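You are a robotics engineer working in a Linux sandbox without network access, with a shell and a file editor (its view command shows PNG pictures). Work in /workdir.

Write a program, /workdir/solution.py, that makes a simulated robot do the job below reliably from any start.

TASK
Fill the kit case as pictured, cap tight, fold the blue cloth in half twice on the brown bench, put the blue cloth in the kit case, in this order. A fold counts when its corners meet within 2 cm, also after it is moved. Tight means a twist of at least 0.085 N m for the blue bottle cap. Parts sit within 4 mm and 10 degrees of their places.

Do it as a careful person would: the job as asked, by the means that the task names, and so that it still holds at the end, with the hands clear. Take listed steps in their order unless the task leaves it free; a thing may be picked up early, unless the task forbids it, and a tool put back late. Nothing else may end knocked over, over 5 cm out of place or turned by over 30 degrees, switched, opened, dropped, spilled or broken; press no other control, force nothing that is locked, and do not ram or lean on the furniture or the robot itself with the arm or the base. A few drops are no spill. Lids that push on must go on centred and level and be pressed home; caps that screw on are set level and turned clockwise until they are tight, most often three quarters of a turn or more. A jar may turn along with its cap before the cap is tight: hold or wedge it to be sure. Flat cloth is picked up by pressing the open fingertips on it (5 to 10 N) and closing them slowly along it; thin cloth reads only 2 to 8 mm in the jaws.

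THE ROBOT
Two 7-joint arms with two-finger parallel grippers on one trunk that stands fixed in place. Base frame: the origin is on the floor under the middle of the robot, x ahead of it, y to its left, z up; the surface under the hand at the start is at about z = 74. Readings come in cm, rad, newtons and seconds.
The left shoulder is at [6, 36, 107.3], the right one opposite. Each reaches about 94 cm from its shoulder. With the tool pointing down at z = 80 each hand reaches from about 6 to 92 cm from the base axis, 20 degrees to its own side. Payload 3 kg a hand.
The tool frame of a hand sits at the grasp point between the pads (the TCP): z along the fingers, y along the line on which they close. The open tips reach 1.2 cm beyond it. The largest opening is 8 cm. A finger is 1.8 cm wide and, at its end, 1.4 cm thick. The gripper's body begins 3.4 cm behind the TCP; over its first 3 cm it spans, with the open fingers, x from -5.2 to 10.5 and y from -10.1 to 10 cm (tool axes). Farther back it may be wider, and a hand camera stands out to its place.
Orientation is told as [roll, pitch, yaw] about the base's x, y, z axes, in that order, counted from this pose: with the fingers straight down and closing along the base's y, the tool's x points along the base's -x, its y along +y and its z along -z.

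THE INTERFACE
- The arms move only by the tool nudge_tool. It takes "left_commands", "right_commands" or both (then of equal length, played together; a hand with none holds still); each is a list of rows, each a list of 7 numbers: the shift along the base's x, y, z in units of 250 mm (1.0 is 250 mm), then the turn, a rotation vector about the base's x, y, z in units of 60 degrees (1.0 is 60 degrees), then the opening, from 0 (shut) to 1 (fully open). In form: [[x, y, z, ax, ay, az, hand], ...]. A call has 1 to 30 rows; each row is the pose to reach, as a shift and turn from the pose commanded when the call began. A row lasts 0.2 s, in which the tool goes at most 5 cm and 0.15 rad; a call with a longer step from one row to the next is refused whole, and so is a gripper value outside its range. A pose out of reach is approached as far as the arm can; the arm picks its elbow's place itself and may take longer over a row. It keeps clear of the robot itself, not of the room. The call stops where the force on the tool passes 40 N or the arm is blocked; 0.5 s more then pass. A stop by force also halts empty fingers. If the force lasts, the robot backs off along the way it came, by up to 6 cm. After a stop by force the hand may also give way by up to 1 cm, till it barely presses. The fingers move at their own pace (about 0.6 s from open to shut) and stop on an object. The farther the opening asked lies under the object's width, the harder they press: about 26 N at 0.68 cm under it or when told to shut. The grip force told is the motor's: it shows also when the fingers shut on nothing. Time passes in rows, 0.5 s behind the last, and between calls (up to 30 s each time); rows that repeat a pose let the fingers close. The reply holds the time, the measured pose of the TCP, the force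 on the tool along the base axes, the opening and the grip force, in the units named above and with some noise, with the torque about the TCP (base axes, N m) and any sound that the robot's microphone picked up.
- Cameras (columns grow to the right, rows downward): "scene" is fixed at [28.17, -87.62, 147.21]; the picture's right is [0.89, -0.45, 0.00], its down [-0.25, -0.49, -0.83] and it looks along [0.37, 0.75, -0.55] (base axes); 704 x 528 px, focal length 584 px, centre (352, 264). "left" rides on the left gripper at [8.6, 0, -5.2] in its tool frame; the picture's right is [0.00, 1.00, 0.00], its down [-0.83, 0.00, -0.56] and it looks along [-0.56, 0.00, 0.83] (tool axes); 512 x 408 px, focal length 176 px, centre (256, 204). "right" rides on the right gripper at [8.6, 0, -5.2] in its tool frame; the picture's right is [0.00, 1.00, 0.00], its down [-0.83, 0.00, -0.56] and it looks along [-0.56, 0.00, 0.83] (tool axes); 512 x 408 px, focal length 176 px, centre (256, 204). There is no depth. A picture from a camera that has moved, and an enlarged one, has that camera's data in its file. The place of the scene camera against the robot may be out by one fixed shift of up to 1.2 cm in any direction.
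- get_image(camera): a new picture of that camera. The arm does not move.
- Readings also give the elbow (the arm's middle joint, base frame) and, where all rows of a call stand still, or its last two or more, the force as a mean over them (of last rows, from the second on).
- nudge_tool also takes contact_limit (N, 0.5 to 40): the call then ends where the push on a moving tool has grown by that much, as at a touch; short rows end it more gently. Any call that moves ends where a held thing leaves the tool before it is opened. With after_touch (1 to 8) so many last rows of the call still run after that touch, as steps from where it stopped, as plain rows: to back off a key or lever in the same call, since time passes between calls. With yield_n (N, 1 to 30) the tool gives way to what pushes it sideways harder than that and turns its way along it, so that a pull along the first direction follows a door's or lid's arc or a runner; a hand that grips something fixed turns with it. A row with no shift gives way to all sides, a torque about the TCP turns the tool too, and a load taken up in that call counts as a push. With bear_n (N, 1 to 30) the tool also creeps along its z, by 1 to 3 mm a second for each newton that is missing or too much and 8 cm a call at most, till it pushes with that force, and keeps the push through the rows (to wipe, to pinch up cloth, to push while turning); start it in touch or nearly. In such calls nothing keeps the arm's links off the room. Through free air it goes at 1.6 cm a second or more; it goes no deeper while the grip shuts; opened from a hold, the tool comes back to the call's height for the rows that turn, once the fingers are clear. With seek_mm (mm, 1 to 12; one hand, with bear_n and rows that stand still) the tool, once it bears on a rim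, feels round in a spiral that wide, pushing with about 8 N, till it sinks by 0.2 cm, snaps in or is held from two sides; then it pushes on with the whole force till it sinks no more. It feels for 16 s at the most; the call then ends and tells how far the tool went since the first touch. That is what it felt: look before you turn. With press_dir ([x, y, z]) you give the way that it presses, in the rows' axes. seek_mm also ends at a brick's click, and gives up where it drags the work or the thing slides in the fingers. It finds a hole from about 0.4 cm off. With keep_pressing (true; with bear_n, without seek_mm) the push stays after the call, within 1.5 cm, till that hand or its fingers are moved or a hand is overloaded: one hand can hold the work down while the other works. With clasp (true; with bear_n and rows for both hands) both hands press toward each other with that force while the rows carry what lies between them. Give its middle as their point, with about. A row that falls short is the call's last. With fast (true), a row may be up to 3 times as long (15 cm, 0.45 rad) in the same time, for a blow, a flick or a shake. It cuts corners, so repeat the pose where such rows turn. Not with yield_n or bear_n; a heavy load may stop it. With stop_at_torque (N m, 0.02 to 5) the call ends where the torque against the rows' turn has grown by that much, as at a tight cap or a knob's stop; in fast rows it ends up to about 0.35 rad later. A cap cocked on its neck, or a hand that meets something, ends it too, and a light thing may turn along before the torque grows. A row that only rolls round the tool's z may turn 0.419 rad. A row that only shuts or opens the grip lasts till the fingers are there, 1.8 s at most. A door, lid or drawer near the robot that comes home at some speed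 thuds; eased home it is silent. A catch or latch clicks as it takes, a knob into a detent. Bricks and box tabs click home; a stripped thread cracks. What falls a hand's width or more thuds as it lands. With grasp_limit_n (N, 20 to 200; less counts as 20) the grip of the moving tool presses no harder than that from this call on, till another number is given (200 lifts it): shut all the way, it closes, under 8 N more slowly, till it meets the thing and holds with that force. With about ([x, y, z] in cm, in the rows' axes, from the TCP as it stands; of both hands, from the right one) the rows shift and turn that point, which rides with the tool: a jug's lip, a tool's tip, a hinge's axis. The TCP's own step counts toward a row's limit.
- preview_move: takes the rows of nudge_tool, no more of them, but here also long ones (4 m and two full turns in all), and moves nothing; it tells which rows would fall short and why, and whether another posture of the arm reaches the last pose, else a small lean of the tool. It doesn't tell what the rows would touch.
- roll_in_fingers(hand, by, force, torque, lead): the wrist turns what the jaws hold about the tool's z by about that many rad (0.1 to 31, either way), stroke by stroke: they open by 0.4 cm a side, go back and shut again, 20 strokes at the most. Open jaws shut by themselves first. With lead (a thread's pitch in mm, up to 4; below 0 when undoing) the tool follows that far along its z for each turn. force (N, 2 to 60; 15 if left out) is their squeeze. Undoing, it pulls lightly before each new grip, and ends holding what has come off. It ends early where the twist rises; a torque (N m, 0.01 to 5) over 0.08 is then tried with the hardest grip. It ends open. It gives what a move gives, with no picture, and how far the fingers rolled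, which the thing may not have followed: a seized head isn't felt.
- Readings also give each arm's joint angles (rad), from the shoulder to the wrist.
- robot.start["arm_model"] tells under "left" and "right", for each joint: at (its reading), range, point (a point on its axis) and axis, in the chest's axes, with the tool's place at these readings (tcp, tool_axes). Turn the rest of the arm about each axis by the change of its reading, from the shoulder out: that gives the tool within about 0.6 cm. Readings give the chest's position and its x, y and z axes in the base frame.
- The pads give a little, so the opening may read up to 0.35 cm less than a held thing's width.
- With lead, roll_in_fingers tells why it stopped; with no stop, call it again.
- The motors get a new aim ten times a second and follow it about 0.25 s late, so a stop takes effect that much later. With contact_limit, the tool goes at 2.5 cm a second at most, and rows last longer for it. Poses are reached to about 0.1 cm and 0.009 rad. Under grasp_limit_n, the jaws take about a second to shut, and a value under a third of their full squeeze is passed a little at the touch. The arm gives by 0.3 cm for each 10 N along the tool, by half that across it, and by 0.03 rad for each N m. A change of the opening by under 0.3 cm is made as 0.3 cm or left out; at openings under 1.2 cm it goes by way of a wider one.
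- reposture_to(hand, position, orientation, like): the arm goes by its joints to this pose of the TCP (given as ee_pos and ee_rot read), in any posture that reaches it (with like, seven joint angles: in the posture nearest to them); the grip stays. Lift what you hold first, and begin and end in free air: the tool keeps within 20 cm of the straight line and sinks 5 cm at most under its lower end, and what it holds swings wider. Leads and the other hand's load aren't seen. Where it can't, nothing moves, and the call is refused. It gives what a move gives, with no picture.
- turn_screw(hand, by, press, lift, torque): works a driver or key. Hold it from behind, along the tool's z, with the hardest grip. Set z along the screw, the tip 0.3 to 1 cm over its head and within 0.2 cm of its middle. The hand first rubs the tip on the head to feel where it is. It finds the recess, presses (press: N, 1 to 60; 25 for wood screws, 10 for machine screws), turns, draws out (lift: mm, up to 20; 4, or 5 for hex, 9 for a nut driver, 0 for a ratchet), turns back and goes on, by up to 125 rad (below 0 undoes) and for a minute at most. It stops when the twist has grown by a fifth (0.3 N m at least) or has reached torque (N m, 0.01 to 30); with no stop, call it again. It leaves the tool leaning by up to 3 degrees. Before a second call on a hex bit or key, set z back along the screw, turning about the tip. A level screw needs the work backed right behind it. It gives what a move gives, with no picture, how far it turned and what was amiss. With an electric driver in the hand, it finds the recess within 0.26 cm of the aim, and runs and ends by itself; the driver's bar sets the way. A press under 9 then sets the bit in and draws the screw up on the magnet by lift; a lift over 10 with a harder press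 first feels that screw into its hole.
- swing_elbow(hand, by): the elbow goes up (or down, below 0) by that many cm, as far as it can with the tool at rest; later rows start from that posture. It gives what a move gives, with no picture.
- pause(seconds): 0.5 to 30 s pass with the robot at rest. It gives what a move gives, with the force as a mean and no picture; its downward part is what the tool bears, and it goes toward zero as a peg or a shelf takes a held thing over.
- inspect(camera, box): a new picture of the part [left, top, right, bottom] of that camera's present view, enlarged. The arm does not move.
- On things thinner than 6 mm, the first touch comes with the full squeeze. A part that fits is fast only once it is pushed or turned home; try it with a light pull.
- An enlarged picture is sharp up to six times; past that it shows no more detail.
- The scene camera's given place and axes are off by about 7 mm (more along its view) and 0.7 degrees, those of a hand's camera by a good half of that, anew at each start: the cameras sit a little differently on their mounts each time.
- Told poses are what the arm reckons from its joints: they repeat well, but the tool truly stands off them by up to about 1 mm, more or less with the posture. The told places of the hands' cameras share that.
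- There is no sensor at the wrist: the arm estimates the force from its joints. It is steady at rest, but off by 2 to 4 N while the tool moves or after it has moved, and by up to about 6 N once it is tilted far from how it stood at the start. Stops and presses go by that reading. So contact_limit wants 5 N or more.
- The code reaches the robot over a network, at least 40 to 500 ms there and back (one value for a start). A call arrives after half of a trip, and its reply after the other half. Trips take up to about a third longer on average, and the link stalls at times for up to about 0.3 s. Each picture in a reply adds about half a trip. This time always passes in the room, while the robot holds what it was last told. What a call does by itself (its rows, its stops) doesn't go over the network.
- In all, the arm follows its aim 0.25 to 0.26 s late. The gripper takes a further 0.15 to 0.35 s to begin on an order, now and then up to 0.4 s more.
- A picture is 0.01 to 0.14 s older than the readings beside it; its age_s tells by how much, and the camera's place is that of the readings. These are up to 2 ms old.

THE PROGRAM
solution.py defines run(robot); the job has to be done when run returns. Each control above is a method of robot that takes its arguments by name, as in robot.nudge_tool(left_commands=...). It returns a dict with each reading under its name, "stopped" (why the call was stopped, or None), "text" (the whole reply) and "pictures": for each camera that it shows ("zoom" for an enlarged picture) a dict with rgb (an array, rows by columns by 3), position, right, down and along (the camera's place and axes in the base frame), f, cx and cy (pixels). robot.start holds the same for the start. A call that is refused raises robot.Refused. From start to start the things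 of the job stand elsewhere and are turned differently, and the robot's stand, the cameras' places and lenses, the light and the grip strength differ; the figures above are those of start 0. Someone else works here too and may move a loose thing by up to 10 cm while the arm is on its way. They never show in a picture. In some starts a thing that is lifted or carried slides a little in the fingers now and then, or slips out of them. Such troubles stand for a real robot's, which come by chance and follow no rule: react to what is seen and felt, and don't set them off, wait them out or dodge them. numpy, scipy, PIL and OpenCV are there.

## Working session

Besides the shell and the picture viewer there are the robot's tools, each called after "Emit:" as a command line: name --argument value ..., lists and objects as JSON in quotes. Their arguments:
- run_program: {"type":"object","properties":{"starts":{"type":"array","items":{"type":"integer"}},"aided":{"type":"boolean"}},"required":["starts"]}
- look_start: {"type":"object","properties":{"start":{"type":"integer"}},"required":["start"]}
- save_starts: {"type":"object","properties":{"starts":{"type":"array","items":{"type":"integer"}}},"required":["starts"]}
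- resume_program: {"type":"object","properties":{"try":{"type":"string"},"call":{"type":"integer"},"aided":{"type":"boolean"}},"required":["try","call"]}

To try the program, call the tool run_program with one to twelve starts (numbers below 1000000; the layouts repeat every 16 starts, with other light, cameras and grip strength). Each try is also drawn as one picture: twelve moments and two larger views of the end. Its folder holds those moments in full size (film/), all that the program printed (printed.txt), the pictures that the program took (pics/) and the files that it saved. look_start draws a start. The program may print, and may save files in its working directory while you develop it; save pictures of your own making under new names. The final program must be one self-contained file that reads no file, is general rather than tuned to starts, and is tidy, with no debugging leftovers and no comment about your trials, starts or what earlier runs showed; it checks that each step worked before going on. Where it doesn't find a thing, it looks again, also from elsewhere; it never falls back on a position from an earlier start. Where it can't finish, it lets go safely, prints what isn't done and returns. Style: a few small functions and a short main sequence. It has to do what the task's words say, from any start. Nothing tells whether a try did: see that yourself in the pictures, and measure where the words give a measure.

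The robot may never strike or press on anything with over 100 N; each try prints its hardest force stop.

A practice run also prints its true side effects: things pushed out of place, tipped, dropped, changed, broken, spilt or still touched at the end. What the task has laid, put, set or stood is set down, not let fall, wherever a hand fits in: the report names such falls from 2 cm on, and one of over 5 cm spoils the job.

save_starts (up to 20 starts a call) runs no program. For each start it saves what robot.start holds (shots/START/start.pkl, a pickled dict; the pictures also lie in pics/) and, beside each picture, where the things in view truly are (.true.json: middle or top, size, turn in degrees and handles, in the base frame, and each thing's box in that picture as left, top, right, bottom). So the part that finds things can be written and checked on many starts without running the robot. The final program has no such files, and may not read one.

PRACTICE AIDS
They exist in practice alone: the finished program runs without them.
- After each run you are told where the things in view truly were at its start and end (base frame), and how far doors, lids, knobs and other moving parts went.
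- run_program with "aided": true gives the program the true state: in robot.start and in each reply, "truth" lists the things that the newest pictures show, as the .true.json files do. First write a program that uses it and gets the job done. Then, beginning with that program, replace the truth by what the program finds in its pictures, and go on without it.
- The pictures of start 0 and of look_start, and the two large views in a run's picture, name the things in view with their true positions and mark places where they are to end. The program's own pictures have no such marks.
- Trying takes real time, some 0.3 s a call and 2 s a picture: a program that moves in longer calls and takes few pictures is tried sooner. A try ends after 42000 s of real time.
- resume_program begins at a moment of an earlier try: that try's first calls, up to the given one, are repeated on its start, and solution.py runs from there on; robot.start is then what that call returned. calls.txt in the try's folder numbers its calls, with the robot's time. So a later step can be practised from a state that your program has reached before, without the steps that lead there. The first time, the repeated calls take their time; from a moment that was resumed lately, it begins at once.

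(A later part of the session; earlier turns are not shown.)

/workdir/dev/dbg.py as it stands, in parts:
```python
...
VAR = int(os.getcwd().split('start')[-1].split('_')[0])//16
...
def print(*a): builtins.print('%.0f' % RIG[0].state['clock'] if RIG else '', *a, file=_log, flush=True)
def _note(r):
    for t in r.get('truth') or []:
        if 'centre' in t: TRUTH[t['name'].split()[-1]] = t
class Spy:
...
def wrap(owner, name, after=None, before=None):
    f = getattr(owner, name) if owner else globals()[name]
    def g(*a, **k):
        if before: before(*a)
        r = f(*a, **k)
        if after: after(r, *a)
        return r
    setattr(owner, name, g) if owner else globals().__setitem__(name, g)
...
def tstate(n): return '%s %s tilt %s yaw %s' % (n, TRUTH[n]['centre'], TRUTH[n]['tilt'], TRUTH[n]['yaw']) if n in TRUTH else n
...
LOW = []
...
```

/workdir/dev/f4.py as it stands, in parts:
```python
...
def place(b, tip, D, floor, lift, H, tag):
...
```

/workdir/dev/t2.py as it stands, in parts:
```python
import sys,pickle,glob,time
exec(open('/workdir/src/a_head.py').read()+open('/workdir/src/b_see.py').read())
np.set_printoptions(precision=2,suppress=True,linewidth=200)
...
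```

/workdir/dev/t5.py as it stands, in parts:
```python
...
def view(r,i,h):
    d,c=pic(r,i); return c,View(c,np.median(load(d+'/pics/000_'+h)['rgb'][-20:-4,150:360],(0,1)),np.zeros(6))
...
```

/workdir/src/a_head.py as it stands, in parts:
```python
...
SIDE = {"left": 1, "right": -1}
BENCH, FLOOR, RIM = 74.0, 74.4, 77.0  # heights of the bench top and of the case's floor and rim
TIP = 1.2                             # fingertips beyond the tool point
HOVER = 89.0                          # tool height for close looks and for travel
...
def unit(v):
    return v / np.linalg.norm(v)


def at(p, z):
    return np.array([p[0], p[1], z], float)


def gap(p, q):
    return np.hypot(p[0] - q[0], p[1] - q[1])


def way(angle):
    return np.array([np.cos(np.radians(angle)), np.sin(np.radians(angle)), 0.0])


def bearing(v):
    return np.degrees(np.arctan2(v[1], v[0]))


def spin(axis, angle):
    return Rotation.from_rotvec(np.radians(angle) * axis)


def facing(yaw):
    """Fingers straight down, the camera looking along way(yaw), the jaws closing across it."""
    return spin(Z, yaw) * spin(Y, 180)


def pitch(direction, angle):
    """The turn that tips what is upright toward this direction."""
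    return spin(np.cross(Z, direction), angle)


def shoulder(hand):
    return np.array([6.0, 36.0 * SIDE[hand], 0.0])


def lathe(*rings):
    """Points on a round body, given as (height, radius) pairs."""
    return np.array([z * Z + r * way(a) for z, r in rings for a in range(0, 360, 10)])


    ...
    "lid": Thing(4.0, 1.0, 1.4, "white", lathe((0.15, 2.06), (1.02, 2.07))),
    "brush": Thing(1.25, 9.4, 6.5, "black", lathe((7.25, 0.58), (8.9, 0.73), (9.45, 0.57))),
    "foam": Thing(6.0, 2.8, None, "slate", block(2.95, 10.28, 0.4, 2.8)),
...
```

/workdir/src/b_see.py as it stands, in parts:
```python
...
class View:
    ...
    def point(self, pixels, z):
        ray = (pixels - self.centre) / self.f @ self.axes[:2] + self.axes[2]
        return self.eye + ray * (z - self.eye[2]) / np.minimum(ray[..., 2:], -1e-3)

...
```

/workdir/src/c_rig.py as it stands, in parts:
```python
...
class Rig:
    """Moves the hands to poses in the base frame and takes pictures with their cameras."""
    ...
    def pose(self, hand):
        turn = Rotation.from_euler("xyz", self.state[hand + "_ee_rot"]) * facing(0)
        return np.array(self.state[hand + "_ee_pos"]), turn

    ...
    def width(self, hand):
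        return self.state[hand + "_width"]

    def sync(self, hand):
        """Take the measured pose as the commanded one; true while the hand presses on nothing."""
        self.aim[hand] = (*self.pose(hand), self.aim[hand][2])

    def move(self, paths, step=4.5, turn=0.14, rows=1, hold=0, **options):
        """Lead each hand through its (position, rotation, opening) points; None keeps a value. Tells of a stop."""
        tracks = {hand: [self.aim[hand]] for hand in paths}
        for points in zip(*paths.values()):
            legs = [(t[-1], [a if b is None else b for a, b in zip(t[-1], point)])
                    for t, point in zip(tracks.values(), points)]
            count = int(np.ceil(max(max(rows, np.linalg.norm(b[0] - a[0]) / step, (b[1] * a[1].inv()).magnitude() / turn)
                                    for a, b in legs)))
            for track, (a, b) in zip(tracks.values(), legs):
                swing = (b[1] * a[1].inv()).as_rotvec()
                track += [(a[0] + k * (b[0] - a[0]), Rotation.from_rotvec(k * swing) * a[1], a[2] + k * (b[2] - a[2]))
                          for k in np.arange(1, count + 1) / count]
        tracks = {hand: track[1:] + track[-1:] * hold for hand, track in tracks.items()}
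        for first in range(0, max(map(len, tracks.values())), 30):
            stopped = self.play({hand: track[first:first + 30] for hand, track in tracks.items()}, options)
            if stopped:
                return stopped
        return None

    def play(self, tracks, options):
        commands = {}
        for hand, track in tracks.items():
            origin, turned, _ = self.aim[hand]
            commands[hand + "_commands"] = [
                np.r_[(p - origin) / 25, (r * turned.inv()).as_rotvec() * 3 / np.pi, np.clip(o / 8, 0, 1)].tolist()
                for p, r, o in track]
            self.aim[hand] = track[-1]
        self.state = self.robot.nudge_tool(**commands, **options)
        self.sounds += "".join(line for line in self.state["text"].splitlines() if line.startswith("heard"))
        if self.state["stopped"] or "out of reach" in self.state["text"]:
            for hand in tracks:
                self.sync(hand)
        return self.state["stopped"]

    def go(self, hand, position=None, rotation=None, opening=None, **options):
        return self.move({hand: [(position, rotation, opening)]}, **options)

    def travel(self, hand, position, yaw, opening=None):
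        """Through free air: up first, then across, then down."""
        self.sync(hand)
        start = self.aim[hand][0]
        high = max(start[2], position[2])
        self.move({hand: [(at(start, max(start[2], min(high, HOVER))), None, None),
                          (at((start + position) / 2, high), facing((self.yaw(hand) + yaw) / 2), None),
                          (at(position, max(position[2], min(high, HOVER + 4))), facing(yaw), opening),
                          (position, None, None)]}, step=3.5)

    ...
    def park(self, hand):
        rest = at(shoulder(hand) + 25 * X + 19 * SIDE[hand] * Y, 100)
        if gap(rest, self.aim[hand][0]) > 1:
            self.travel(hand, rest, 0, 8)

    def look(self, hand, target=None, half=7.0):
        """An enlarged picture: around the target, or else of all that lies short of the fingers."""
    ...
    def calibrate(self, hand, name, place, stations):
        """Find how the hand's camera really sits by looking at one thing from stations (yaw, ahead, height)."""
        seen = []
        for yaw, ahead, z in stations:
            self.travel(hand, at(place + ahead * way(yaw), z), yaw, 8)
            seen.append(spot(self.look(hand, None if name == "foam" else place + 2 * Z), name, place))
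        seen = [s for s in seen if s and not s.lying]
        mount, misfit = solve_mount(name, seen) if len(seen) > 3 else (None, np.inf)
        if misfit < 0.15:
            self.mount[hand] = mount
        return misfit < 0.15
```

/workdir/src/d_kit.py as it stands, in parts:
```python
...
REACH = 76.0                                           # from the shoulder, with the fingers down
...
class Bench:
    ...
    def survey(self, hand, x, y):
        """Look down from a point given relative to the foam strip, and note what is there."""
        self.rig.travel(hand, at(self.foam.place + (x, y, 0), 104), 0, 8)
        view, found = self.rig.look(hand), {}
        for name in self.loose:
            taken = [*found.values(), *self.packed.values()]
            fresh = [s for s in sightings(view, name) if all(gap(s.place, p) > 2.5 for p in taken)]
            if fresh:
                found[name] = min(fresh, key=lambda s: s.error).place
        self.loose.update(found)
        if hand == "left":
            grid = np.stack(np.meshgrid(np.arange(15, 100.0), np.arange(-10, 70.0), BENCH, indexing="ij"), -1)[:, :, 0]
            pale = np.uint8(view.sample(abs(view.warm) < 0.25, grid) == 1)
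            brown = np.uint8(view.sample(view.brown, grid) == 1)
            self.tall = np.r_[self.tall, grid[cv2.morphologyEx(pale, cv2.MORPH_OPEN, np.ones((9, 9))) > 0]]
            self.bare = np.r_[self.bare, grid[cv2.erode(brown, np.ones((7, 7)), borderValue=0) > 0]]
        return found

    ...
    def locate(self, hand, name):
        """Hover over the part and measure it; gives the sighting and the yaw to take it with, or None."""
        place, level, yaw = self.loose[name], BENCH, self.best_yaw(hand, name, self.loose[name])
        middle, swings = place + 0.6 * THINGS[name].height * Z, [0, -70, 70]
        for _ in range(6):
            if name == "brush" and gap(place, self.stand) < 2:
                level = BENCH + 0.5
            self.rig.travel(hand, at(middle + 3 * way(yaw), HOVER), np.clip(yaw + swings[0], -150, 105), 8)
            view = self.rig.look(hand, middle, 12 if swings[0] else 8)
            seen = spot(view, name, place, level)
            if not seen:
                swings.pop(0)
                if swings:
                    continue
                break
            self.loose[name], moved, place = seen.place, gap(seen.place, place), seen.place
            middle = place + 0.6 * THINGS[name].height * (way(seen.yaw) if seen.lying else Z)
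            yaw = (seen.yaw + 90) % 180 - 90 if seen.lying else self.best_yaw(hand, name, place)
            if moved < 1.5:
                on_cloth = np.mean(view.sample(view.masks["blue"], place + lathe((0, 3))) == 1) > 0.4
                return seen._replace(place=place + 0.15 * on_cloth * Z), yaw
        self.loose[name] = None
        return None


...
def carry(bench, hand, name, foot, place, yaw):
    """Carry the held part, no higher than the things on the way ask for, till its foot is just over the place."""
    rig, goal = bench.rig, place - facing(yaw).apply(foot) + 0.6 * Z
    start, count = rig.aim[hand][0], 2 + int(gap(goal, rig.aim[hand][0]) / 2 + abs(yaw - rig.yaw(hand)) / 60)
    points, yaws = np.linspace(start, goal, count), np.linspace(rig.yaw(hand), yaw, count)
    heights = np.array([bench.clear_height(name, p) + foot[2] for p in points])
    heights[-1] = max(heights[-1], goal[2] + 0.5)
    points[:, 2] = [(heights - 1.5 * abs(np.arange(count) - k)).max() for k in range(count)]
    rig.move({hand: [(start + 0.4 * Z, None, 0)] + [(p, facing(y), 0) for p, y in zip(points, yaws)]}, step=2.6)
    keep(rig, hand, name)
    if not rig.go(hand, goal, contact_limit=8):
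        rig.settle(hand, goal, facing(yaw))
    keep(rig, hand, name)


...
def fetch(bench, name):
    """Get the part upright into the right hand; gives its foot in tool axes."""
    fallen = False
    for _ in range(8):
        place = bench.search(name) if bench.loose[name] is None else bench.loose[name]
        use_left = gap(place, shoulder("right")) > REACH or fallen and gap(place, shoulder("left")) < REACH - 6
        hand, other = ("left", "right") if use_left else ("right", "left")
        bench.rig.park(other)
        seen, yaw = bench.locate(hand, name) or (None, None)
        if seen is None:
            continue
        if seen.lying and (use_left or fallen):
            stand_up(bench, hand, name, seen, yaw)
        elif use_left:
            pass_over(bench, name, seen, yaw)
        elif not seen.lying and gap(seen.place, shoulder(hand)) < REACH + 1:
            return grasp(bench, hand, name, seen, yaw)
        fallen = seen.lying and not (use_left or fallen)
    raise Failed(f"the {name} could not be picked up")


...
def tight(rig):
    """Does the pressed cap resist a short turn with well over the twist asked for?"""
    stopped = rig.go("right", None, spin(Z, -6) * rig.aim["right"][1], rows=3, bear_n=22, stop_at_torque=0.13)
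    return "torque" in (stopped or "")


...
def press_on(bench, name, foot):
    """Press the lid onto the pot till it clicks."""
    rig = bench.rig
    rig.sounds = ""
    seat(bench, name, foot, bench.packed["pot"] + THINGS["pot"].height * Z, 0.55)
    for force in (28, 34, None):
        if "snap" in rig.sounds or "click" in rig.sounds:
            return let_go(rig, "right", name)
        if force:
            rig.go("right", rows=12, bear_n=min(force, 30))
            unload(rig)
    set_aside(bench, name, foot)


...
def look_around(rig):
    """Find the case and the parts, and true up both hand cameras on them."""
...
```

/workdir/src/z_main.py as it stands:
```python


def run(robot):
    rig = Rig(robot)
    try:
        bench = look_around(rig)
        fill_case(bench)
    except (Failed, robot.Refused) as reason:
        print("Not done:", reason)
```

```bash
cd /workdir; python3 - <<'EOF'
import re
def sub(f, a, b):
    s=open(f).read(); assert s.count(a)==1, (f, a, s.count(a)); open(f,'w').write(s.replace(a,b))
sub('src/a_head.py','lathe((7.25, 0.58), (8.9, 0.73), (9.45, 0.57))','lathe((7.05, 0.59), (8.7, 0.74), (9.25, 0.58))')
sub('src/a_head.py','''def lathe(*rings):''','''def within_reach(hand, p):
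    """The nearest point that is neither too near the shoulder nor too far from it."""
    away = at(p, 0) - shoulder(hand)
    return at(shoulder(hand) + unit(away) * np.clip(np.linalg.norm(away), 30, 82), p[2])


def lathe(*rings):''')
sub('src/c_rig.py','(at((start + position) / 2, high), facing','(within_reach(hand, at((start + position) / 2, high)), facing')
sub('src/c_rig.py','25 * X + 19 * SIDE[hand] * Y','30 * X + 23 * SIDE[hand] * Y')
sub('src/c_rig.py','self.travel(hand, at(place + ahead * way(yaw), z), yaw, 8)','self.travel(hand, within_reach(hand, at(place + ahead * way(yaw), z)), yaw, 8)')
sub('src/c_rig.py','''        if self.state["stopped"] or "out of reach" in self.state["text"]:
            for hand in tracks:
                self.sync(hand)
        return self.state["stopped"]''','''        short = "out of reach" in self.state["text"] and any(np.linalg.norm(self.pose(h)[0] - self.aim[h][0]) > 0.7 for h in tracks)
        if self.state["stopped"] or "out of reach" in self.state["text"]:
            for hand in tracks:
                self.sync(hand)
        return self.state["stopped"] or ("out of reach" if short else "")''')
sub('src/c_rig.py','''                return stopped
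        return None''','''                return stopped
        return ""''')
sub('src/d_kit.py','''    stopped = rig.go("right", None, spin(Z, -6) * rig.aim["right"][1], rows=3, bear_n=22, stop_at_torque=0.13)
    return "torque" in (stopped or "")''','''    return "torque" in rig.go("right", None, spin(Z, -6) * rig.aim["right"][1], rows=3, bear_n=22, stop_at_torque=0.13)''')
sub('src/d_kit.py','self.rig.travel(hand, at(self.foam.place + (x, y, 0), 104), 0, 8)','self.rig.travel(hand, within_reach(hand, at(self.foam.place + (x, y, 0), 104)), 0, 8)')
sub('src/d_kit.py','self.rig.travel(hand, at(middle + 3 * way(yaw), HOVER), np.clip','self.rig.travel(hand, within_reach(hand, at(middle + 3 * way(yaw), HOVER)), np.clip')
sub('src/d_kit.py','''        use_left = gap(place, shoulder("right")) > REACH or fallen and gap(place, shoulder("left")) < REACH - 6
''','''        reach = REACH + 4 * (gap(place, shoulder("left")) < 31)
        use_left = gap(place, shoulder("right")) > reach or fallen and 31 < gap(place, shoulder("left")) < REACH - 6
''')
sub('src/d_kit.py','gap(seen.place, shoulder(hand)) < REACH + 1:','gap(seen.place, shoulder(hand)) < reach + 1:')
sub('src/d_kit.py','''    rig.move({hand: [(start + 0.4 * Z, None, 0)] + [(p, facing(y), 0) for p, y in zip(points, yaws)]}, step=2.6)''','''    lift = [(p, None, 0) for p in (start + 0.4 * Z, points[0])]
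    rig.move({hand: lift + [(p, facing(y), 0) for p, y in zip(points, yaws)]}, step=2.6)''')
sub('src/d_kit.py','''    for force in (28, 34, None):''','''    for force in (28, 30, None):''')
sub('src/d_kit.py','bear_n=min(force, 30)','bear_n=force')
s=open('dev/dbg.py').read()
s+="wrap(None, 'set_aside', None, lambda b, n, *a: print('  aside', np.array(LOW), tstate('bottle'), b.packed))\n"
s=s.replace("if 'centre' in t: TRUTH","if 'centre' in t and t['name'] != 'brush block': TRUTH")
open('dev/dbg.py','w').write(s)
EOF
cat > dev/g2.py <<'EOF'

CLOTH = 30.3
def OC(): return np.array(TRUTH['cloth']['own_corners'])
def S2(tag):
    t = TRUTH['cloth']; c = OC()[[3, 0, 1, 2]]; d = c[1:]-c[0]
    print(tag, 'x', *['%4.1f' % v for v in d[:, 0]], ' y', *['%4.1f' % v for v in d[:, 1]], ' z', *['%3.1f' % v for v in d[:, 2]], 'top %.1f' % (t['top_z']-74), t['lies_open'], 'SP %.1f' % cdist(c, c).max())

def rim(view, z=BENCH + 0.1):
    mask = cv2.morphologyEx(np.uint8(view.masks["blue"] & (view.warm < -0.25)), cv2.MORPH_OPEN, np.ones((3, 3)))
    contours = cv2.findContours(mask, cv2.RETR_EXTERNAL, cv2.CHAIN_APPROX_NONE)[0]
    return view.point(max(contours, key=cv2.contourArea)[:, 0] + 0.5, z)
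def corners(points):
    """near-left, near-right, far-right, far-left"""
    yaw = (cv2.minAreaRect(np.float32(points[:, :2]))[2] + 45) % 90 - 45
    return np.array([points[np.argmax(points @ way(yaw + a))] + 0.15 * way(yaw + a) for a in (135, 225, 315, 45)]), yaw
def box_corner(points, angle, span=3):
    """where the outermost edges near the corner that points along angle would meet"""
    depth = points @ way(angle); near = points[depth > depth.max() - span]
    return at(sum(way(a) * (near @ way(a)).max() for a in (angle - 45, angle + 45)), points[0, 2])
def tips(point, height, rotation, opening=0):
    return at(point, BENCH + height) - TIP * rotation.apply(Z), rotation, opening

def pinch(rig, edges, d, rotations, O, tilt=0, depth=0.1, z=75.27):
    a = {h: e + O / 2 * d for h, e in edges.items()}
    R = {h: pitch(d, -tilt) * rotations[h] for h in a}
    rig.move({h: [(at(a[h], 76 + k), R[h], O) for k in (6, 4, 3, 2, 1, 0)] for h in a})
    rig.move({h: [(at(a[h], z), R[h], O)] for h in a}, step=0.15, hold=1)
    low = {h: rig.pose(h)[0][2] - depth for h in a}
    if rig.move({h: [(at(a[h] + d * O / 2 * k, low[h]), None, O * (1 - k)) for k in np.linspace(0, 1, int(2.4 * O))] + [(None, None, 0)] * 2 + [(at(a[h] + d * O / 2, low[h] + 0.2), None, 0)] for h in a}, hold=1):
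        rig.move({h: [(None, None, 0)] for h in a}, hold=3)
    print('  shut', *[rig.width(h) for h in a], *['%.2f' % (v + depth) for v in low.values()])
    return {h: a[h] + d * O / 2 for h in a}

def overview(bench):
    rig = bench.rig; case = bench.foam.place - 10.35 * X
    rig.park("left"); rig.travel("right", at(case + (-2, 30, 0), 106), 0, 8)
    c, yaw = corners(rim(rig.look("right")))
    print('flat err', np.abs(c - OC())[:, :2].max(1))
    return c

def fold1(bench, c, s=2.5, O=4.5, ahead=5.0, H=3.2, lean=30, wide=0, side=0, skew=0):
    rig = bench.rig
    v = unit(c[0] - c[1]); u = np.cross(v, Z); y = bearing(u)
    R = {h: facing(y - 90 * k) for h, k in SIDE.items()}
    e = {"left": c[0] - s * v - 0.4 * u, "right": c[1] + s * v - 0.4 * u}
    rig.travel("right", at(e["right"], 92), y + 90, O); rig.travel("left", at(e["left"], 92), y - 90, O)
    a = pinch(rig, e, u, R, O, 0, 0.08)
    half, m0, L = gap(*a.values()) / 2, sum(a.values()) / 2, 27.3
    def pair(pts, o=0, **kw):
        rig.move({h: [tips(m + k * half * way(yy + 90), z, pitch(way(yy), t) * facing(yy - 90 * k), o) for m, z, yy, t in pts] for h, k in SIDE.items()}, **kw)
    m1 = np.array([max(c[:2, 0].mean(), 28), max(c[:, 1].mean(), bench.foam.place[1] + 31.5), 0])
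    pair([(m0, 3, y, 0), (m0 + 4 * u, 15, y, 0), (m0 + 4 * u, L + 1.5, y, 0), (m1, L + 1.5, 0, 0)], step=2.5, hold=3)
    pair([(m1 + 2 * X, L, 0, 0), (m1 + 11 * X, L - 4, 0, 0), (m1 + 24 * X, L - 17, 0, 0), (m1 + 16 * X, 8, 0, 10)], step=2)
    b = {}
    for h, k in SIDE.items():
        p = rim(rig.look(h, at(m1 + 2 * X + k * 15 * Y, BENCH), 8)); b[h] = p[np.argmax(p @ way(135 * k))] + 0.15 * way(135 * k)
    print('  low corners', (b["left"] - m1)[:2], (b["right"] - m1)[:2], 'err', (b["left"] - OC()[3])[:2], (b["right"] - OC()[2])[:2])
    yy = bearing(b["left"] - b["right"]) - 90 + skew; u = way(yy); m2 = sum(b.values()) / 2 + ahead * u + side * Y; half += wide
    pair([(m2 + 3 * u, H + 2, yy, lean), (m2, H, yy, lean)], step=1.5)
    pair([(m2 - 3 * u, H, yy, lean)], o=6, rows=2, hold=2)
    pair([(m2 - 3 * u, 14, yy, 0)], o=6, step=2)
    ends = {h: box_corner(rim(rig.look(h, b[h] + 3 * u, 9), BENCH + 0.3), yy + 135 * k) for h, k in SIDE.items()}
    c = OC(); print('f1err', (c[0] - c[3]).round(1), (c[1] - c[2]).round(1), TRUTH['cloth']['top_z'])
    return ends

def flip(bench, ends, s=8, O=5, more=0, e=-0.4, dx=0):
    rig, h = bench.rig, "right"
    v = unit(ends["left"] - ends["right"]); u = np.cross(v, Z); R = facing(bearing(u))
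    M = sum(ends.values()) / 2 + s * u
    rig.park("left"); rig.travel(h, at(ends[h] + s * u, 88), bearing(u), O)
    p = rim(rig.look(h, ends[h] + s * u, 9), BENCH + 0.3); p = p[abs((p - M) @ u) < 1.5]
    edge = M + v * ((p - M) @ v).min()
    a = pinch(rig, {h: edge + e * v}, v, {h: R}, O, 2.5 if e < 0 else 0, 0.15, 75.25)[h]; r = gap(a, M) - 0.5
    rig.move({h: [tips(M + (more * v + dx * u) * (t > 90) - v * r * np.cos(np.radians(t)), 0.45 + r * np.sin(np.radians(t)), pitch(v, f) * R)
                  for t, f in ((15, 0), (30, 0), (50, 0), (70, 0), (90, 0), (110, 10), (130, 25), (150, 25), (165, 20), (176, 10))]}, step=1.5)
    p = rig.aim[h][0]
    rig.go(h, p + 2 * v + 0.2 * Z, R, 4, rows=4, hold=2)
    rig.move({h: [(at(p + k * v, z), None, 4) for k, z in ((4, 76.4), (4, 79), (0, 86))]}, step=1.2)
    return survey_bundle(rig, M + 7.5 * v, 'fold2')

def survey_bundle(rig, middle, tag, level=BENCH):
    rig.travel("right", at(middle + 6 * X + 3 * Y, 94), 0, 8)
    p = rim(rig.look("right"), level + 0.5); S2(tag)
    return p

def pat(rig, p, level=BENCH, inset=2.8):
    c, yaw = corners(p); t = box_corner(p, yaw + 135) - inset * way(yaw + 135)
    rig.move({"right": [(at(t, level + z), facing(0), 1.5) for z in (8, 6, 5, 4, 3, 2.5, 2, 1.7, 1.55)]}, hold=5)
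    return survey_bundle(rig, c.mean(0), '  pat', level)

def stow(bench, p, kind, e, O, s=7.5, lean=25, H=3., depth=0.18):
    rig, h = bench.rig, "right"
    c, yaw = corners(p); t = box_corner(p, yaw + 135); u, v = way(yaw), way(yaw + 90); middle = t + 7.6 * (u - v)
    turn, edge, size = (0, t + s * u, 15.2) if kind == 'end' else (45, t, 20)
    d = way(yaw + turn - 90); R = facing(yaw + turn)
    a = pinch(rig, {h: edge + e * d}, d, {h: R}, O, 0, depth, 75.3)[h]
    rig.look(h); S2('  grip')
    L = size - e - O; y1 = bench.foam.yaw; d1, R1 = way(y1 + turn - 90), facing(y1 + turn); home = bench.foam.place - 13.35 * way(y1)
    end = home + spin(Z, y1 - yaw).apply(a - middle) + d1
    rig.move({h: [tips(a, 3, R), tips(a + d * L / 3, L + 6, R), tips(end + d1 * L, L + 6, R1)]}, step=1.5); scene(rig, rig.aim[h][0] - 7 * Z)
    rig.move({h: [tips(end + d1 * L, L + 1.5, R1), tips(end + d1 * L * 0.5, max(L - 1.5, H + 1.5), pitch(d1, lean) * R1), tips(end, H + 0.4, pitch(d1, lean) * R1)]}, step=1.2)
    scene(rig, rig.aim[h][0] - 3 * Z)
    rig.go(h, *tips(end - 3 * d1, H + 0.4, pitch(d1, lean) * R1, 6), rows=2, hold=2)
    rig.go(h, *tips(end - 3 * d1, 12, R1, 6), step=1.5)
    return survey_bundle(rig, home, 'case ', FLOOR)

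def scene(rig, point, half=18):
    c = rig.robot.start['pictures']['scene']
    d = np.asarray(point)-c['position']; z = d@c['along']
    u, v, w = c['cx']+c['f']*(d@c['right'])/z, c['cy']+c['f']*(d@c['down'])/z, max(59, c['f']*half/z)
    return rig.robot.inspect(camera='scene', box=[int(max(0,u-w)), int(max(0,v-.75*w)), int(min(704,u+w)), int(min(528,v+.75*w))])
EOF
cat > dev/v.py <<'EOF'

def run(robot):
    rig = Rig(robot); bench = look_around(rig)
    f1, f2, st = VARS[VAR % len(VARS)]; print('variant', f1, f2, st)
    p = pat(rig, flip(bench, fold1(bench, overview(bench), **f1), **f2))
    pat(rig, stow(bench, p, *st), FLOOR)
VARS = [({}, {}, st) for st in (('end', 2, 8), ('end', 2, 5, 6), ('diag', 3.5, 8), ('diag', 3.5, 5))]
EOF
cat > dev/b.sh <<'EOF'
cd /workdir/src; cat a_head.py b_see.py c_rig.py d_kit.py z_main.py ../dev/dbg.py ../dev/g2.py ../dev/v.py > ../solution.py; python3 -m py_compile ../solution.py
EOF
sh dev/b.sh
```

```text
(no output)
```

Emit:
run_program --starts '[0,16,32,48,68,84,100,116]' --aided true

```text
start 0: the program ran to its end; ended at 168 s after 79 calls; force stops 0; side effects: none; picture: runs/037_start0/film.png
truly, at the start (base frame, cm): silver dip bottle middle [71.6, 45.4, 77.6], turned 162.0 degrees; red polish pot middle [42.6, 40.7, 76.1], turned 57.0 degrees; round brush middle [70.7, 36.8, 79.2], turned 89.0 degrees; blue bottle cap middle [42.3, 31.1, 74.8], turned 29.0 degrees; white pot lid middle [52.6, 33.1, 74.5], turned 79.0 degrees; blue cloth middle [51.8, 6.5, 74.0], its own corners [[35.5, 21.6, 74.1], [36.8, -8.7, 74.1], [67.1, -8.0, 74.1], [65.9, 22.2, 74.1]], 100% lying open; brown bench top [64.0, 8.0, 74.0], turned -90.0 degrees; kit case top [46.0, -22.0, 74.4], turned -90.0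 degrees; brush block middle [70.7, 36.8, 75.2], turned -91.0 degrees; kit case middle [49.0, -22.0, 75.5], turned -90.0 degrees
truly, at the end (base frame, cm): silver dip bottle middle [71.6, 45.4, 77.6], turned 162.0 degrees; red polish pot middle [42.6, 40.7, 76.1], turned 57.0 degrees; round brush middle [70.7, 36.8, 79.2], turned 89.0 degrees; blue bottle cap middle [42.3, 31.1, 74.8], turned 29.0 degrees; white pot lid middle [52.6, 33.1, 74.5], turned 79.0 degrees; blue cloth middle [45.9, -23.3, 75.5], its own corners [[37.9, -22.4, 74.5], [38.1, -19.8, 74.5], [38.1, -17.6, 74.5], [39.9, -24.7, 74.4]], 22% lying open; brown bench top [64.0, 8.0, 74.0], turned -90.0 degrees; kit case top [46.0, -22.0, 74.4], turned -90.0 degrees; kit case middle [49.0, -22.0, 75.5], turned -90.0 degrees; care kit leaflet middle [84.4, -3.9, 87.3], turned -85.0 degrees

start 16: the program ran to its end; ended at 158 s after 79 calls; force stops 0; side effects: none; picture: runs/037_start16/film.png
truly, at the start (base frame, cm): silver dip bottle middle [71.6, 45.4, 77.6], turned 162.0 degrees; red polish pot middle [42.6, 40.7, 76.1], turned 57.0 degrees; round brush middle [70.7, 36.8, 79.2], turned 89.0 degrees; blue bottle cap middle [42.3, 31.1, 74.8], turned 29.0 degrees; white pot lid middle [52.6, 33.1, 74.5], turned 79.0 degrees; blue cloth middle [51.8, 6.5, 74.0], its own corners [[35.5, 21.6, 74.1], [36.8, -8.7, 74.1], [67.1, -8.0, 74.1], [65.9, 22.2, 74.1]], 100% lying open; brown bench top [64.0, 8.0, 74.0], turned -90.0 degrees; kit case top [46.0, -22.0, 74.4], turned -90.0 degrees; care kit leaflet middle [84.4, -3.9, 87.3], turned -85.0 degrees; kit case middle [49.0, -22.0, 75.5], turned -90.0 degrees; brush block middle [70.7, 36.8, 75.2], turned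 -91.0 degrees
truly, at the end (base frame, cm): silver dip bottle middle [71.6, 45.4, 77.6], turned 162.0 degrees; red polish pot middle [42.6, 40.7, 76.1], turned 57.0 degrees; round brush middle [70.7, 36.8, 79.2], turned 89.0 degrees; blue bottle cap middle [42.3, 31.1, 74.8], turned 29.0 degrees; white pot lid middle [52.6, 33.1, 74.5], turned 79.0 degrees; blue cloth middle [44.3, -23.3, 75.0], its own corners [[35.6, -15.6, 74.5], [38.9, -22.3, 74.7], [40.7, -15.3, 74.6], [36.0, -16.1, 74.5]], 28% lying open; brown bench top [64.0, 8.0, 74.0], turned -90.0 degrees; kit case top [46.0, -22.0, 74.4], turned -90.0 degrees; kit case middle [49.0, -22.0, 75.5], turned -90.0 degrees; care kit leaflet middle [84.4, -3.9, 87.3], turned -85.0 degrees

start 32: the program ran to its end; ended at 179 s after 81 calls; force stops 0; side effects: none; picture: runs/037_start32/film.png
truly, at the start (base frame, cm): silver dip bottle middle [71.6, 45.4, 77.6], turned 162.0 degrees; red polish pot middle [42.6, 40.7, 76.1], turned 57.0 degrees; round brush middle [70.7, 36.8, 79.2], turned 89.0 degrees; blue bottle cap middle [42.3, 31.1, 74.8], turned 29.0 degrees; white pot lid middle [52.6, 33.1, 74.5], turned 79.0 degrees; blue cloth middle [51.8, 6.5, 74.0], its own corners [[35.5, 21.6, 74.1], [36.8, -8.7, 74.1], [67.1, -8.0, 74.1], [65.9, 22.2, 74.1]], 100% lying open; brown bench top [64.0, 8.0, 74.0], turned -90.0 degrees; kit case top [46.0, -22.0, 74.4], turned -90.0 degrees; brush block middle [70.7, 36.8, 75.2], turned -91.0 degrees; kit case middle [49.0, -22.0, 75.5], turned -90.0 degrees
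truly, at the end (base frame, cm): silver dip bottle middle [71.6, 45.4, 77.6], turned 162.0 degrees; red polish pot middle [42.6, 40.7, 76.1], turned 57.0 degrees; round brush middle [70.7, 36.8, 79.2], turned 89.0 degrees; blue bottle cap middle [42.3, 31.1, 74.8], turned 29.0 degrees; white pot lid middle [52.6, 33.1, 74.5], turned 79.0 degrees; blue cloth middle [49.8, -24.7, 75.5], its own corners [[42.1, -22.2, 74.6], [46.1, -19.6, 74.4], [43.4, -20.7, 74.5], [43.2, -22.0, 74.5]], 21% lying open; brown bench top [64.0, 8.0, 74.0], turned -90.0 degrees; kit case top [46.0, -22.0, 74.4], turned -90.0 degrees; kit case middle [49.0, -22.0, 75.5], turned -90.0 degrees; care kit leaflet middle [84.4, -3.9, 87.3], turned -85.0 degrees

start 48: the program ran to its end; ended at 184 s after 81 calls; force stops 0; side effects: none; picture: runs/037_start48/film.png
truly, at the start (base frame, cm): silver dip bottle middle [71.6, 45.4, 77.6], turned 162.0 degrees; red polish pot middle [42.6, 40.7, 76.1], turned 57.0 degrees; round brush middle [70.7, 36.8, 79.2], turned 89.0 degrees; blue bottle cap middle [42.3, 31.1, 74.8], turned 29.0 degrees; white pot lid middle [52.6, 33.1, 74.5], turned 79.0 degrees; blue cloth middle [51.8, 6.5, 74.0], its own corners [[35.5, 21.6, 74.1], [36.8, -8.7, 74.1], [67.1, -8.0, 74.1], [65.9, 22.2, 74.1]], 100% lying open; brown bench top [64.0, 8.0, 74.0], turned -90.0 degrees; kit case top [46.0, -22.0, 74.4], turned -90.0 degrees; care kit leaflet middle [84.4, -3.9, 87.3], turned -85.0 degrees; brush block middle [70.7, 36.8, 75.2], turned -91.0 degrees; kit case middle [49.0, -22.0, 75.5], turned -90.0 degrees
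truly, at the end (base frame, cm): silver dip bottle middle [71.6, 45.4, 77.6], turned 162.0 degrees; red polish pot middle [42.6, 40.7, 76.1], turned 57.0 degrees; round brush middle [70.7, 36.8, 79.2], turned 89.0 degrees; blue bottle cap middle [42.3, 31.1, 74.8], turned 29.0 degrees; white pot lid middle [52.6, 33.1, 74.5], turned 79.0 degrees; blue cloth middle [49.6, -20.9, 75.5], its own corners [[40.4, -22.3, 74.5], [42.6, -23.1, 75.2], [45.2, -28.1, 74.5], [48.2, -8.5, 75.4]], 31% lying open; brown bench top [64.0, 8.0, 74.0], turned -90.0 degrees; kit case top [46.0, -22.0, 74.4], turned -90.0 degrees; kit case middle [49.0, -22.0, 75.5], turned -90.0 degrees; care kit leaflet middle [84.4, -3.9, 87.3], turned -85.0 degrees

start 68: the program crashed; ended at 94 s after 44 calls; force stops 0; side effects: silver cloth is still touched; picture: runs/037_start68/film.png
truly, at the start (base frame, cm): silver dip bottle middle [42.5, 38.1, 77.6], turned -62.0 degrees; red polish pot middle [51.6, 26.2, 76.1], turned -141.0 degrees; round brush middle [58.8, 34.0, 79.2], turned 97.0 degrees; blue bottle cap middle [57.8, 26.9, 74.8], turned -94.0 degrees; white pot lid middle [41.2, 30.7, 74.5], turned 141.0 degrees; blue cloth middle [49.1, 2.2, 74.0], its own corners [[33.4, 17.9, 74.1], [33.5, -12.4, 74.1], [63.8, -12.9, 74.1], [63.8, 17.4, 74.1]], 100% lying open; brown bench top [64.0, 3.0, 74.0], turned -90.0 degrees; kit case top [46.0, -27.0, 74.4], turned -90.0 degrees; brush block middle [58.8, 34.0, 75.2], turned -83.0 degrees; kit case middle [49.0, -27.0, 75.5], turned -90.0 degrees
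truly, at the end (base frame, cm): silver dip bottle middle [42.5, 38.1, 77.6], turned -62.0 degrees; red polish pot middle [51.6, 26.2, 76.1], turned -141.0 degrees; round brush middle [58.8, 34.0, 79.2], turned 97.0 degrees; blue bottle cap middle [57.8, 26.9, 74.8], turned -94.0 degrees; white pot lid middle [41.2, 30.7, 74.5], turned 141.0 degrees; blue cloth middle [44.6, 11.9, 75.4], its own corners [[49.3, 19.4, 82.0], [40.4, 18.3, 75.6], [44.3, 1.8, 74.1], [34.9, 14.5, 74.1]], 31% lying open; brown bench top [64.0, 3.0, 74.0], turned -90.0 degrees; brush block middle [58.8, 34.0, 75.2], turned -83.0 degrees; kit case middle [49.0, -27.0, 75.5], turned -90.0 degrees; care kit leaflet middle [85.5, 14.3, 87.3], turned -95.0 degrees
Traceback (most recent call last):
  File "solution.py", line 933, in run
    p = pat(rig, flip(bench, fold1(bench, overview(bench), **f1), **f2))
                             ~~~~~^^^^^^^^^^^^^^^^^^^^^^^^^^^^^^
  File "solution.py", line 873, in fold1
    p = rim(rig.look(h, at(m1 + 2 * X + k * 15 * Y, BENCH), 8)); b[h] = p[np.argmax(p @ way(135 * k))] + 0.15 * way(135 * k)
  File "solution.py", line 828, in rim
    return view.point(max(contours, key=cv2.contourArea)[:, 0] + 0.5, z)
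                      ~~~^^^^^^^^^^^^^^^^^^^^^^^^^^^^^^^
ValueError: max() iterable argument is empty

start 84: the program ran to its end; ended at 170 s after 85 calls; force stops 0; side effects: none; picture: runs/037_start84/film.png
truly, at the start (base frame, cm): silver dip bottle middle [42.5, 38.1, 77.6], turned -62.0 degrees; red polish pot middle [51.6, 26.2, 76.1], turned -141.0 degrees; round brush middle [58.8, 34.0, 79.2], turned 97.0 degrees; blue bottle cap middle [57.8, 27.0, 74.8], turned -94.0 degrees; white pot lid middle [41.2, 30.8, 74.5], turned 141.0 degrees; blue cloth middle [49.1, 2.2, 74.0], its own corners [[33.4, 17.9, 74.1], [33.5, -12.3, 74.1], [63.8, -12.9, 74.1], [63.8, 17.4, 74.1]], 100% lying open; brown bench top [64.0, 3.0, 74.0], turned -90.0 degrees; kit case top [46.0, -27.0, 74.4], turned -90.0 degrees; brush block middle [58.8, 34.0, 75.2], turned -83.0 degrees; kit case middle [49.0, -27.0, 75.5], turned -90.0 degrees
truly, at the end (base frame, cm): silver dip bottle middle [42.5, 38.1, 77.6], turned -62.0 degrees; red polish pot middle [51.6, 26.2, 76.1], turned -141.0 degrees; round brush middle [58.8, 34.0, 79.2], turned 97.0 degrees; blue bottle cap middle [57.8, 27.0, 74.8], turned -94.0 degrees; white pot lid middle [41.2, 30.8, 74.5], turned 141.0 degrees; blue cloth middle [46.0, -28.2, 75.0], its own corners [[38.7, -20.2, 74.5], [43.2, -20.2, 74.9], [40.5, -20.6, 74.8], [39.5, -20.8, 74.5]], 25% lying open; brown bench top [64.0, 3.0, 74.0], turned -90.0 degrees; kit case top [46.0, -27.0, 74.4], turned -90.0 degrees; kit case middle [49.0, -27.0, 75.5], turned -90.0 degrees; brush block middle [58.8, 34.0, 75.2], turned -83.0 degrees

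start 100: the program ran to its end; ended at 175 s after 79 calls; force stops 0; side effects: none; picture: runs/037_start100/film.png
truly, at the start (base frame, cm): silver dip bottle middle [42.5, 38.1, 77.6], turned -62.0 degrees; red polish pot middle [51.6, 26.2, 76.1], turned -141.0 degrees; round brush middle [58.8, 34.0, 79.2], turned 97.0 degrees; blue bottle cap middle [57.8, 27.0, 74.8], turned -94.0 degrees; white pot lid middle [41.2, 30.8, 74.5], turned 141.0 degrees; blue cloth middle [49.1, 2.2, 74.0], its own corners [[33.4, 17.9, 74.1], [33.5, -12.3, 74.1], [63.8, -12.9, 74.1], [63.8, 17.4, 74.1]], 100% lying open; brown bench top [64.0, 3.0, 74.0], turned -90.0 degrees; kit case top [46.0, -27.0, 74.4], turned -90.0 degrees; brush block middle [58.8, 34.0, 75.2], turned -83.0 degrees; kit case middle [49.0, -27.0, 75.5], turned -90.0 degrees; care kit leaflet middle [85.4, 14.3, 87.3], turned -95.0 degrees
truly, at the end (base frame, cm): silver dip bottle middle [42.5, 38.1, 77.6], turned -62.0 degrees; red polish pot middle [51.6, 26.2, 76.1], turned -141.0 degrees; round brush middle [58.8, 34.0, 79.2], turned 97.0 degrees; blue bottle cap middle [57.8, 27.0, 74.8], turned -94.0 degrees; white pot lid middle [41.2, 30.8, 74.5], turned 141.0 degrees; blue cloth middle [48.3, -29.7, 75.4], its own corners [[40.4, -28.7, 74.5], [41.8, -23.2, 74.9], [42.3, -23.7, 74.8], [40.9, -29.3, 74.5]], 23% lying open; brown bench top [64.0, 3.0, 74.0], turned -90.0 degrees; kit case top [46.0, -27.0, 74.4], turned -90.0 degrees; kit case middle [49.0, -27.0, 75.5], turned -90.0 degrees; brush block middle [58.8, 34.0, 75.2], turned -83.0 degrees

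start 116: the program crashed; ended at 155 s after 76 calls; force stops 0; side effects: none; picture: runs/037_start116/film.png
truly, at the start (base frame, cm): silver dip bottle middle [42.5, 38.1, 77.6], turned -62.0 degrees; red polish pot middle [51.6, 26.2, 76.1], turned -141.0 degrees; round brush middle [58.8, 34.0, 79.2], turned 97.0 degrees; blue bottle cap middle [57.8, 26.9, 74.8], turned -94.0 degrees; white pot lid middle [41.2, 30.7, 74.5], turned 141.0 degrees; blue cloth middle [49.1, 2.2, 74.0], its own corners [[33.4, 17.9, 74.1], [33.5, -12.4, 74.1], [63.8, -12.9, 74.1], [63.8, 17.4, 74.1]], 100% lying open; brown bench top [64.0, 3.0, 74.0], turned -90.0 degrees; kit case top [46.0, -27.0, 74.4], turned -90.0 degrees; brush block middle [58.8, 34.0, 75.2], turned -83.0 degrees; kit case middle [49.0, -27.0, 75.5], turned -90.0 degrees; care kit leaflet middle [85.5, 14.3, 87.3], turned -95.0 degrees
truly, at the end (base frame, cm): silver dip bottle middle [42.5, 38.1, 77.6], turned -62.0 degrees; red polish pot middle [51.6, 26.2, 76.1], turned -141.0 degrees; round brush middle [58.8, 34.0, 79.2], turned 97.0 degrees; blue bottle cap middle [57.8, 26.9, 74.8], turned -94.0 degrees; white pot lid middle [41.2, 30.7, 74.5], turned 141.0 degrees; blue cloth middle [44.0, 10.9, 74.5], its own corners [[36.6, 17.8, 74.1], [38.2, 16.9, 74.6], [38.4, 16.4, 74.7], [37.4, 18.2, 74.1]], 26% lying open; brown bench top [64.0, 3.0, 74.0], turned -90.0 degrees; kit case top [46.0, -27.0, 74.4], turned -90.0 degrees; kit case middle [49.0, -27.0, 75.5], turned -90.0 degrees; brush block middle [58.8, 34.0, 75.2], turned -83.0 degrees
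Traceback (most recent call last):
  File "solution.py", line 934, in run
    pat(rig, stow(bench, p, *st), FLOOR)
             ~~~~^^^^^^^^^^^^^^^
  File "solution.py", line 922, in stow
    return survey_bundle(rig, home, 'case ', FLOOR)
  File "solution.py", line 900, in survey_bundle
    p = rim(rig.look("right"), level + 0.5); S2(tag)
  File "solution.py", line 828, in rim
    return view.point(max(contours, key=cv2.contourArea)[:, 0] + 0.5, z)
                      ~~~^^^^^^^^^^^^^^^^^^^^^^^^^^^^^^^
ValueError: max() iterable argument is empty
```

```bash
cd /workdir; for d in $(ls -d runs/037_* | sort -t t -k3 -n); do echo "== $d"; cut -d' ' -f2- $d/log.txt | cut -c1-120; done
```

```text
== runs/037_start0
variant {} {} ('end', 2, 8)
flat err [0.12 0.05 0.09 0.3 ]
  shut 0.22 0.24 75.32 75.38
  low corners [ 2.35 15.1 ] [  2.2  -15.33] err [-0.03  0.13] [0.02 0.  ]
f1err [-1.1 -0.3  0. ] [0.2 0.3 0.1] 76.0
  shut 0.38 75.42
fold2 x -1.3 -1.0 -0.9  y -0.1  0.2 -0.4  z 0.0 1.2 1.3 top 2.6 0.26 SP 1.6
  pat x -1.3 -1.2 -1.0  y -0.1  0.2 -0.4  z 0.0 0.8 0.8 top 2.6 0.26 SP 1.5
  shut 0.62 75.54
  grip x -1.3 -0.9  0.4  y  0.0  0.5  0.2  z 0.0 0.8 0.2 top 4.0 0.17 SP 1.7
case  x -2.0 -2.0 -1.5  y  2.6  3.8  6.5  z 0.1 0.1 1.5 top 5.2 0.2 SP 6.8
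  pat x -2.0 -1.8 -1.8  y  2.3  4.9  7.1  z 0.1 0.1 0.1 top 5.1 0.22 SP 7.3
== runs/037_start16
variant {} {} ('end', 2, 5, 6)
flat err [0.07 0.18 0.19 0.12]
  shut 0.21 0.21 75.37 75.30
  low corners [ 2.22 14.62] [  2.24 -15.84] err [-0.14  0.07] [-0.11 -0.19]
f1err [-0.7 -0.3  0. ] [0.3 0.4 0.1] 75.8
  shut 0.4 75.33
fold2 x -0.9 -0.3 -0.3  y -0.2 -0.4 -0.8  z 0.0 1.5 1.4 top 2.8 0.26 SP 1.6
  pat x -0.9 -0.5 -0.4  y -0.1 -0.3 -0.7  z 0.0 0.9 0.9 top 2.8 0.26 SP 1.2
  shut 0.94 75.43
  grip x -1.0 -0.8 -0.7  y  0.1 -2.4 -3.8  z 0.0 0.5 0.5 top 3.7 0.25 SP 3.9
case  x -0.4  2.9  4.2  y  0.5 -6.1  0.3  z 0.0 0.2 0.1 top 4.1 0.28 SP 7.4
  pat x -0.4  2.9  4.7  y  0.5 -6.2  0.8  z 0.0 0.2 0.1 top 4.2 0.28 SP 7.5
== runs/037_start32
variant {} {} ('diag', 3.5, 8)
flat err [0.08 0.03 0.15 0.23]
  shut 0.23 0.19 75.34 75.37
  low corners [ 2.32 14.93] [  2.03 -15.44] err [-0.01  0.09] [-0.1  -0.08]
f1err [-1.  -0.9  0. ] [ 1.1 -0.2  0.1] 76.0
  shut 0.34 75.36
fold2 x -1.2  0.1 -0.8  y -0.7  0.0 -1.1  z 0.0 1.1 1.0 top 4.1 0.26 SP 1.8
  pat x -1.2 -0.1 -0.9  y -0.7  0.0 -1.1  z 0.0 0.7 0.8 top 4.2 0.26 SP 1.6
  shut 0.27 75.50
  grip x -1.1  2.5  2.1  y -0.8 -1.4 -3.1  z 0.0 0.3 0.1 top 4.0 0.22 SP 3.9
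case  x -1.1  2.9  0.3  y -0.3  2.3  1.4  z 0.1 0.0 0.0 top 5.6 0.21 SP 4.8
  pat x -1.1  2.9  0.2  y -0.2  2.4  1.3  z 0.1 -0.1 0.0 top 5.6 0.21 SP 4.8
== runs/037_start48
variant {} {} ('diag', 3.5, 5)
flat err [0.13 0.03 0.1  0.09]
  shut 0.24 0.21 75.37 75.36
  low corners [ 2.43 15.  ] [  2.11 -15.46] err [-0.01  0.13] [-0.04 -0.13]
f1err [-0.7 -0.5  0. ] [0.5 0.2 0.1] 75.8
  shut 0.22 75.41
fold2 x -0.8  3.5 -2.4  y -0.2 -6.5 -18.8  z 0.1 2.2 0.0 top 4.3 0.32 SP 19.0
  pat x -0.9  3.5 -2.4  y -0.2 -6.5 -18.8  z 0.0 2.2 0.0 top 4.3 0.32 SP 19.0
  shut 0.61 75.58
  grip x -0.7  4.1 -2.0  y -0.1 -7.9 -18.2  z 0.1 0.1 0.0 top 3.4 0.32 SP 18.3
case  x -7.9 -5.7 -3.1  y -14.0 -14.8 -19.8  z -0.8 -0.1 -0.8 top 5.5 0.31 SP 20.1
  pat x -7.8 -5.6 -3.0  y -13.8 -14.6 -19.6  z -0.9 -0.2 -0.9 top 5.4 0.31 SP 19.8
== runs/037_start68
search #32 brush [-2.18 -0.14]
variant {} {} ('end', 2, 8)
flat err [0.05 0.2  0.12 0.49]
  shut 0.2 0.0 75.34 75.35
== runs/037_start84
search #32 brush [-1.94 -0.11]
variant {} {} ('end', 2, 5, 6)
flat err [0.15 0.19 0.1  0.16]
  shut 0.24 0.21 75.37 75.37
  low corners [ 2.39 15.29] [  1.71 -15.13] err [-0.01  0.05] [-0.19 -0.07]
f1err [-0.8 -0.3  0.1] [0.1 0.3 0.1] 75.8
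  shut 0.38 75.39
fold2 x -0.9 -0.4 -0.3  y  0.0 -0.1 -0.6  z 0.0 1.4 1.5 top 2.6 0.26 SP 1.7
  pat x -0.9 -0.7 -0.4  y  0.0  0.1 -0.5  z 0.0 0.9 0.9 top 2.6 0.26 SP 1.1
  shut 1.11 75.50
  grip x -1.0 -0.7  0.3  y  0.0 -1.8 -3.4  z 0.0 0.4 1.1 top 3.7 0.24 SP 3.8
case  x -0.8  3.8  1.6  y  0.6  0.5  0.3  z 0.0 0.6 0.2 top 4.2 0.25 SP 4.6
  pat x -0.8  3.7  1.0  y  0.6  0.6  0.2  z 0.0 0.4 0.3 top 3.7 0.25 SP 4.5
== runs/037_start100
variant {} {} ('diag', 3.5, 8)
flat err [0.02 0.16 0.09 0.14]
  shut 0.23 0.23 75.36 75.36
  low corners [ 2.08 15.03] [  1.66 -15.3 ] err [-0.05 -0.01] [-0.18 -0.03]
f1err [-0.6 -0.4  0. ] [0.6 0.3 0.1] 75.8
  shut 0.45 75.38
fold2 x -0.8 -0.1 -0.5  y -0.3 -0.3 -0.8  z 0.1 0.9 0.9 top 3.4 0.26 SP 1.3
  pat x -0.8 -0.2 -0.6  y -0.3 -0.3 -0.8  z 0.1 0.6 0.7 top 3.4 0.26 SP 1.2
  shut 0.27 75.52
  grip x -0.8  1.1  1.7  y -0.5 -1.7 -3.0  z 0.1 0.4 0.2 top 3.3 0.22 SP 3.5
case  x -0.5  1.0  1.5  y  0.6  6.0  5.7  z 0.0 0.5 0.4 top 4.9 0.23 SP 6.1
  pat x -0.5  0.9  1.4  y  0.6  6.1  5.6  z 0.0 0.4 0.3 top 4.9 0.23 SP 6.2
== runs/037_start116
variant {} {} ('diag', 3.5, 5)
flat err [0.22 0.01 0.08 0.45]
  shut 0.22 0.22 75.35 75.39
  low corners [ 2.48 15.15] [  2.4  -15.22] err [-0.16  0.08] [ 0.07 -0.09]
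f1err [-0.4 -0.6  0. ] [1.3 0.1 0.1] 75.8
  shut 0.47 75.42
fold2 x -0.7  0.5 -0.4  y -0.5 -0.9 -1.6  z 0.1 1.1 1.1 top 3.2 0.27 SP 2.0
  pat x -0.7  0.4 -0.4  y -0.6 -0.9 -1.6  z 0.1 0.8 0.7 top 3.2 0.27 SP 1.8
  shut 0.0 75.55
  grip x -0.6  1.0  2.0  y -0.4 -1.6 -3.9  z 0.1 0.7 0.1 top 3.3 0.26 SP 4.4
```

```bash
cd /workdir; cat > dev/last.py <<'EOF'
import cv2,glob,numpy as np,sys
run,a,b,W=sys.argv[1],int(sys.argv[2]),int(sys.argv[3]),0
rows=[]
for s in sys.argv[4:]:
    fs=sorted(glob.glob(f'/workdir/runs/{run}_start{s}/pics/*.png'),key=lambda f:int(f.split('/')[-1].split('_')[0]))[a:b or None]
    W=min(512,1800//len(fs))
    ims=[cv2.resize(cv2.imread(f),(W,W*4//5),interpolation=cv2.INTER_AREA) for f in fs]; cv2.putText(ims[0],s,(3,16),0,.6,(0,255,255),2)
    rows.append(np.hstack(ims))
cv2.imwrite('/workdir/tmp/a.png',np.vstack(rows))
EOF
python3 dev/last.py 037 -6 -1 0 84 100
```

```text
(no output)
```

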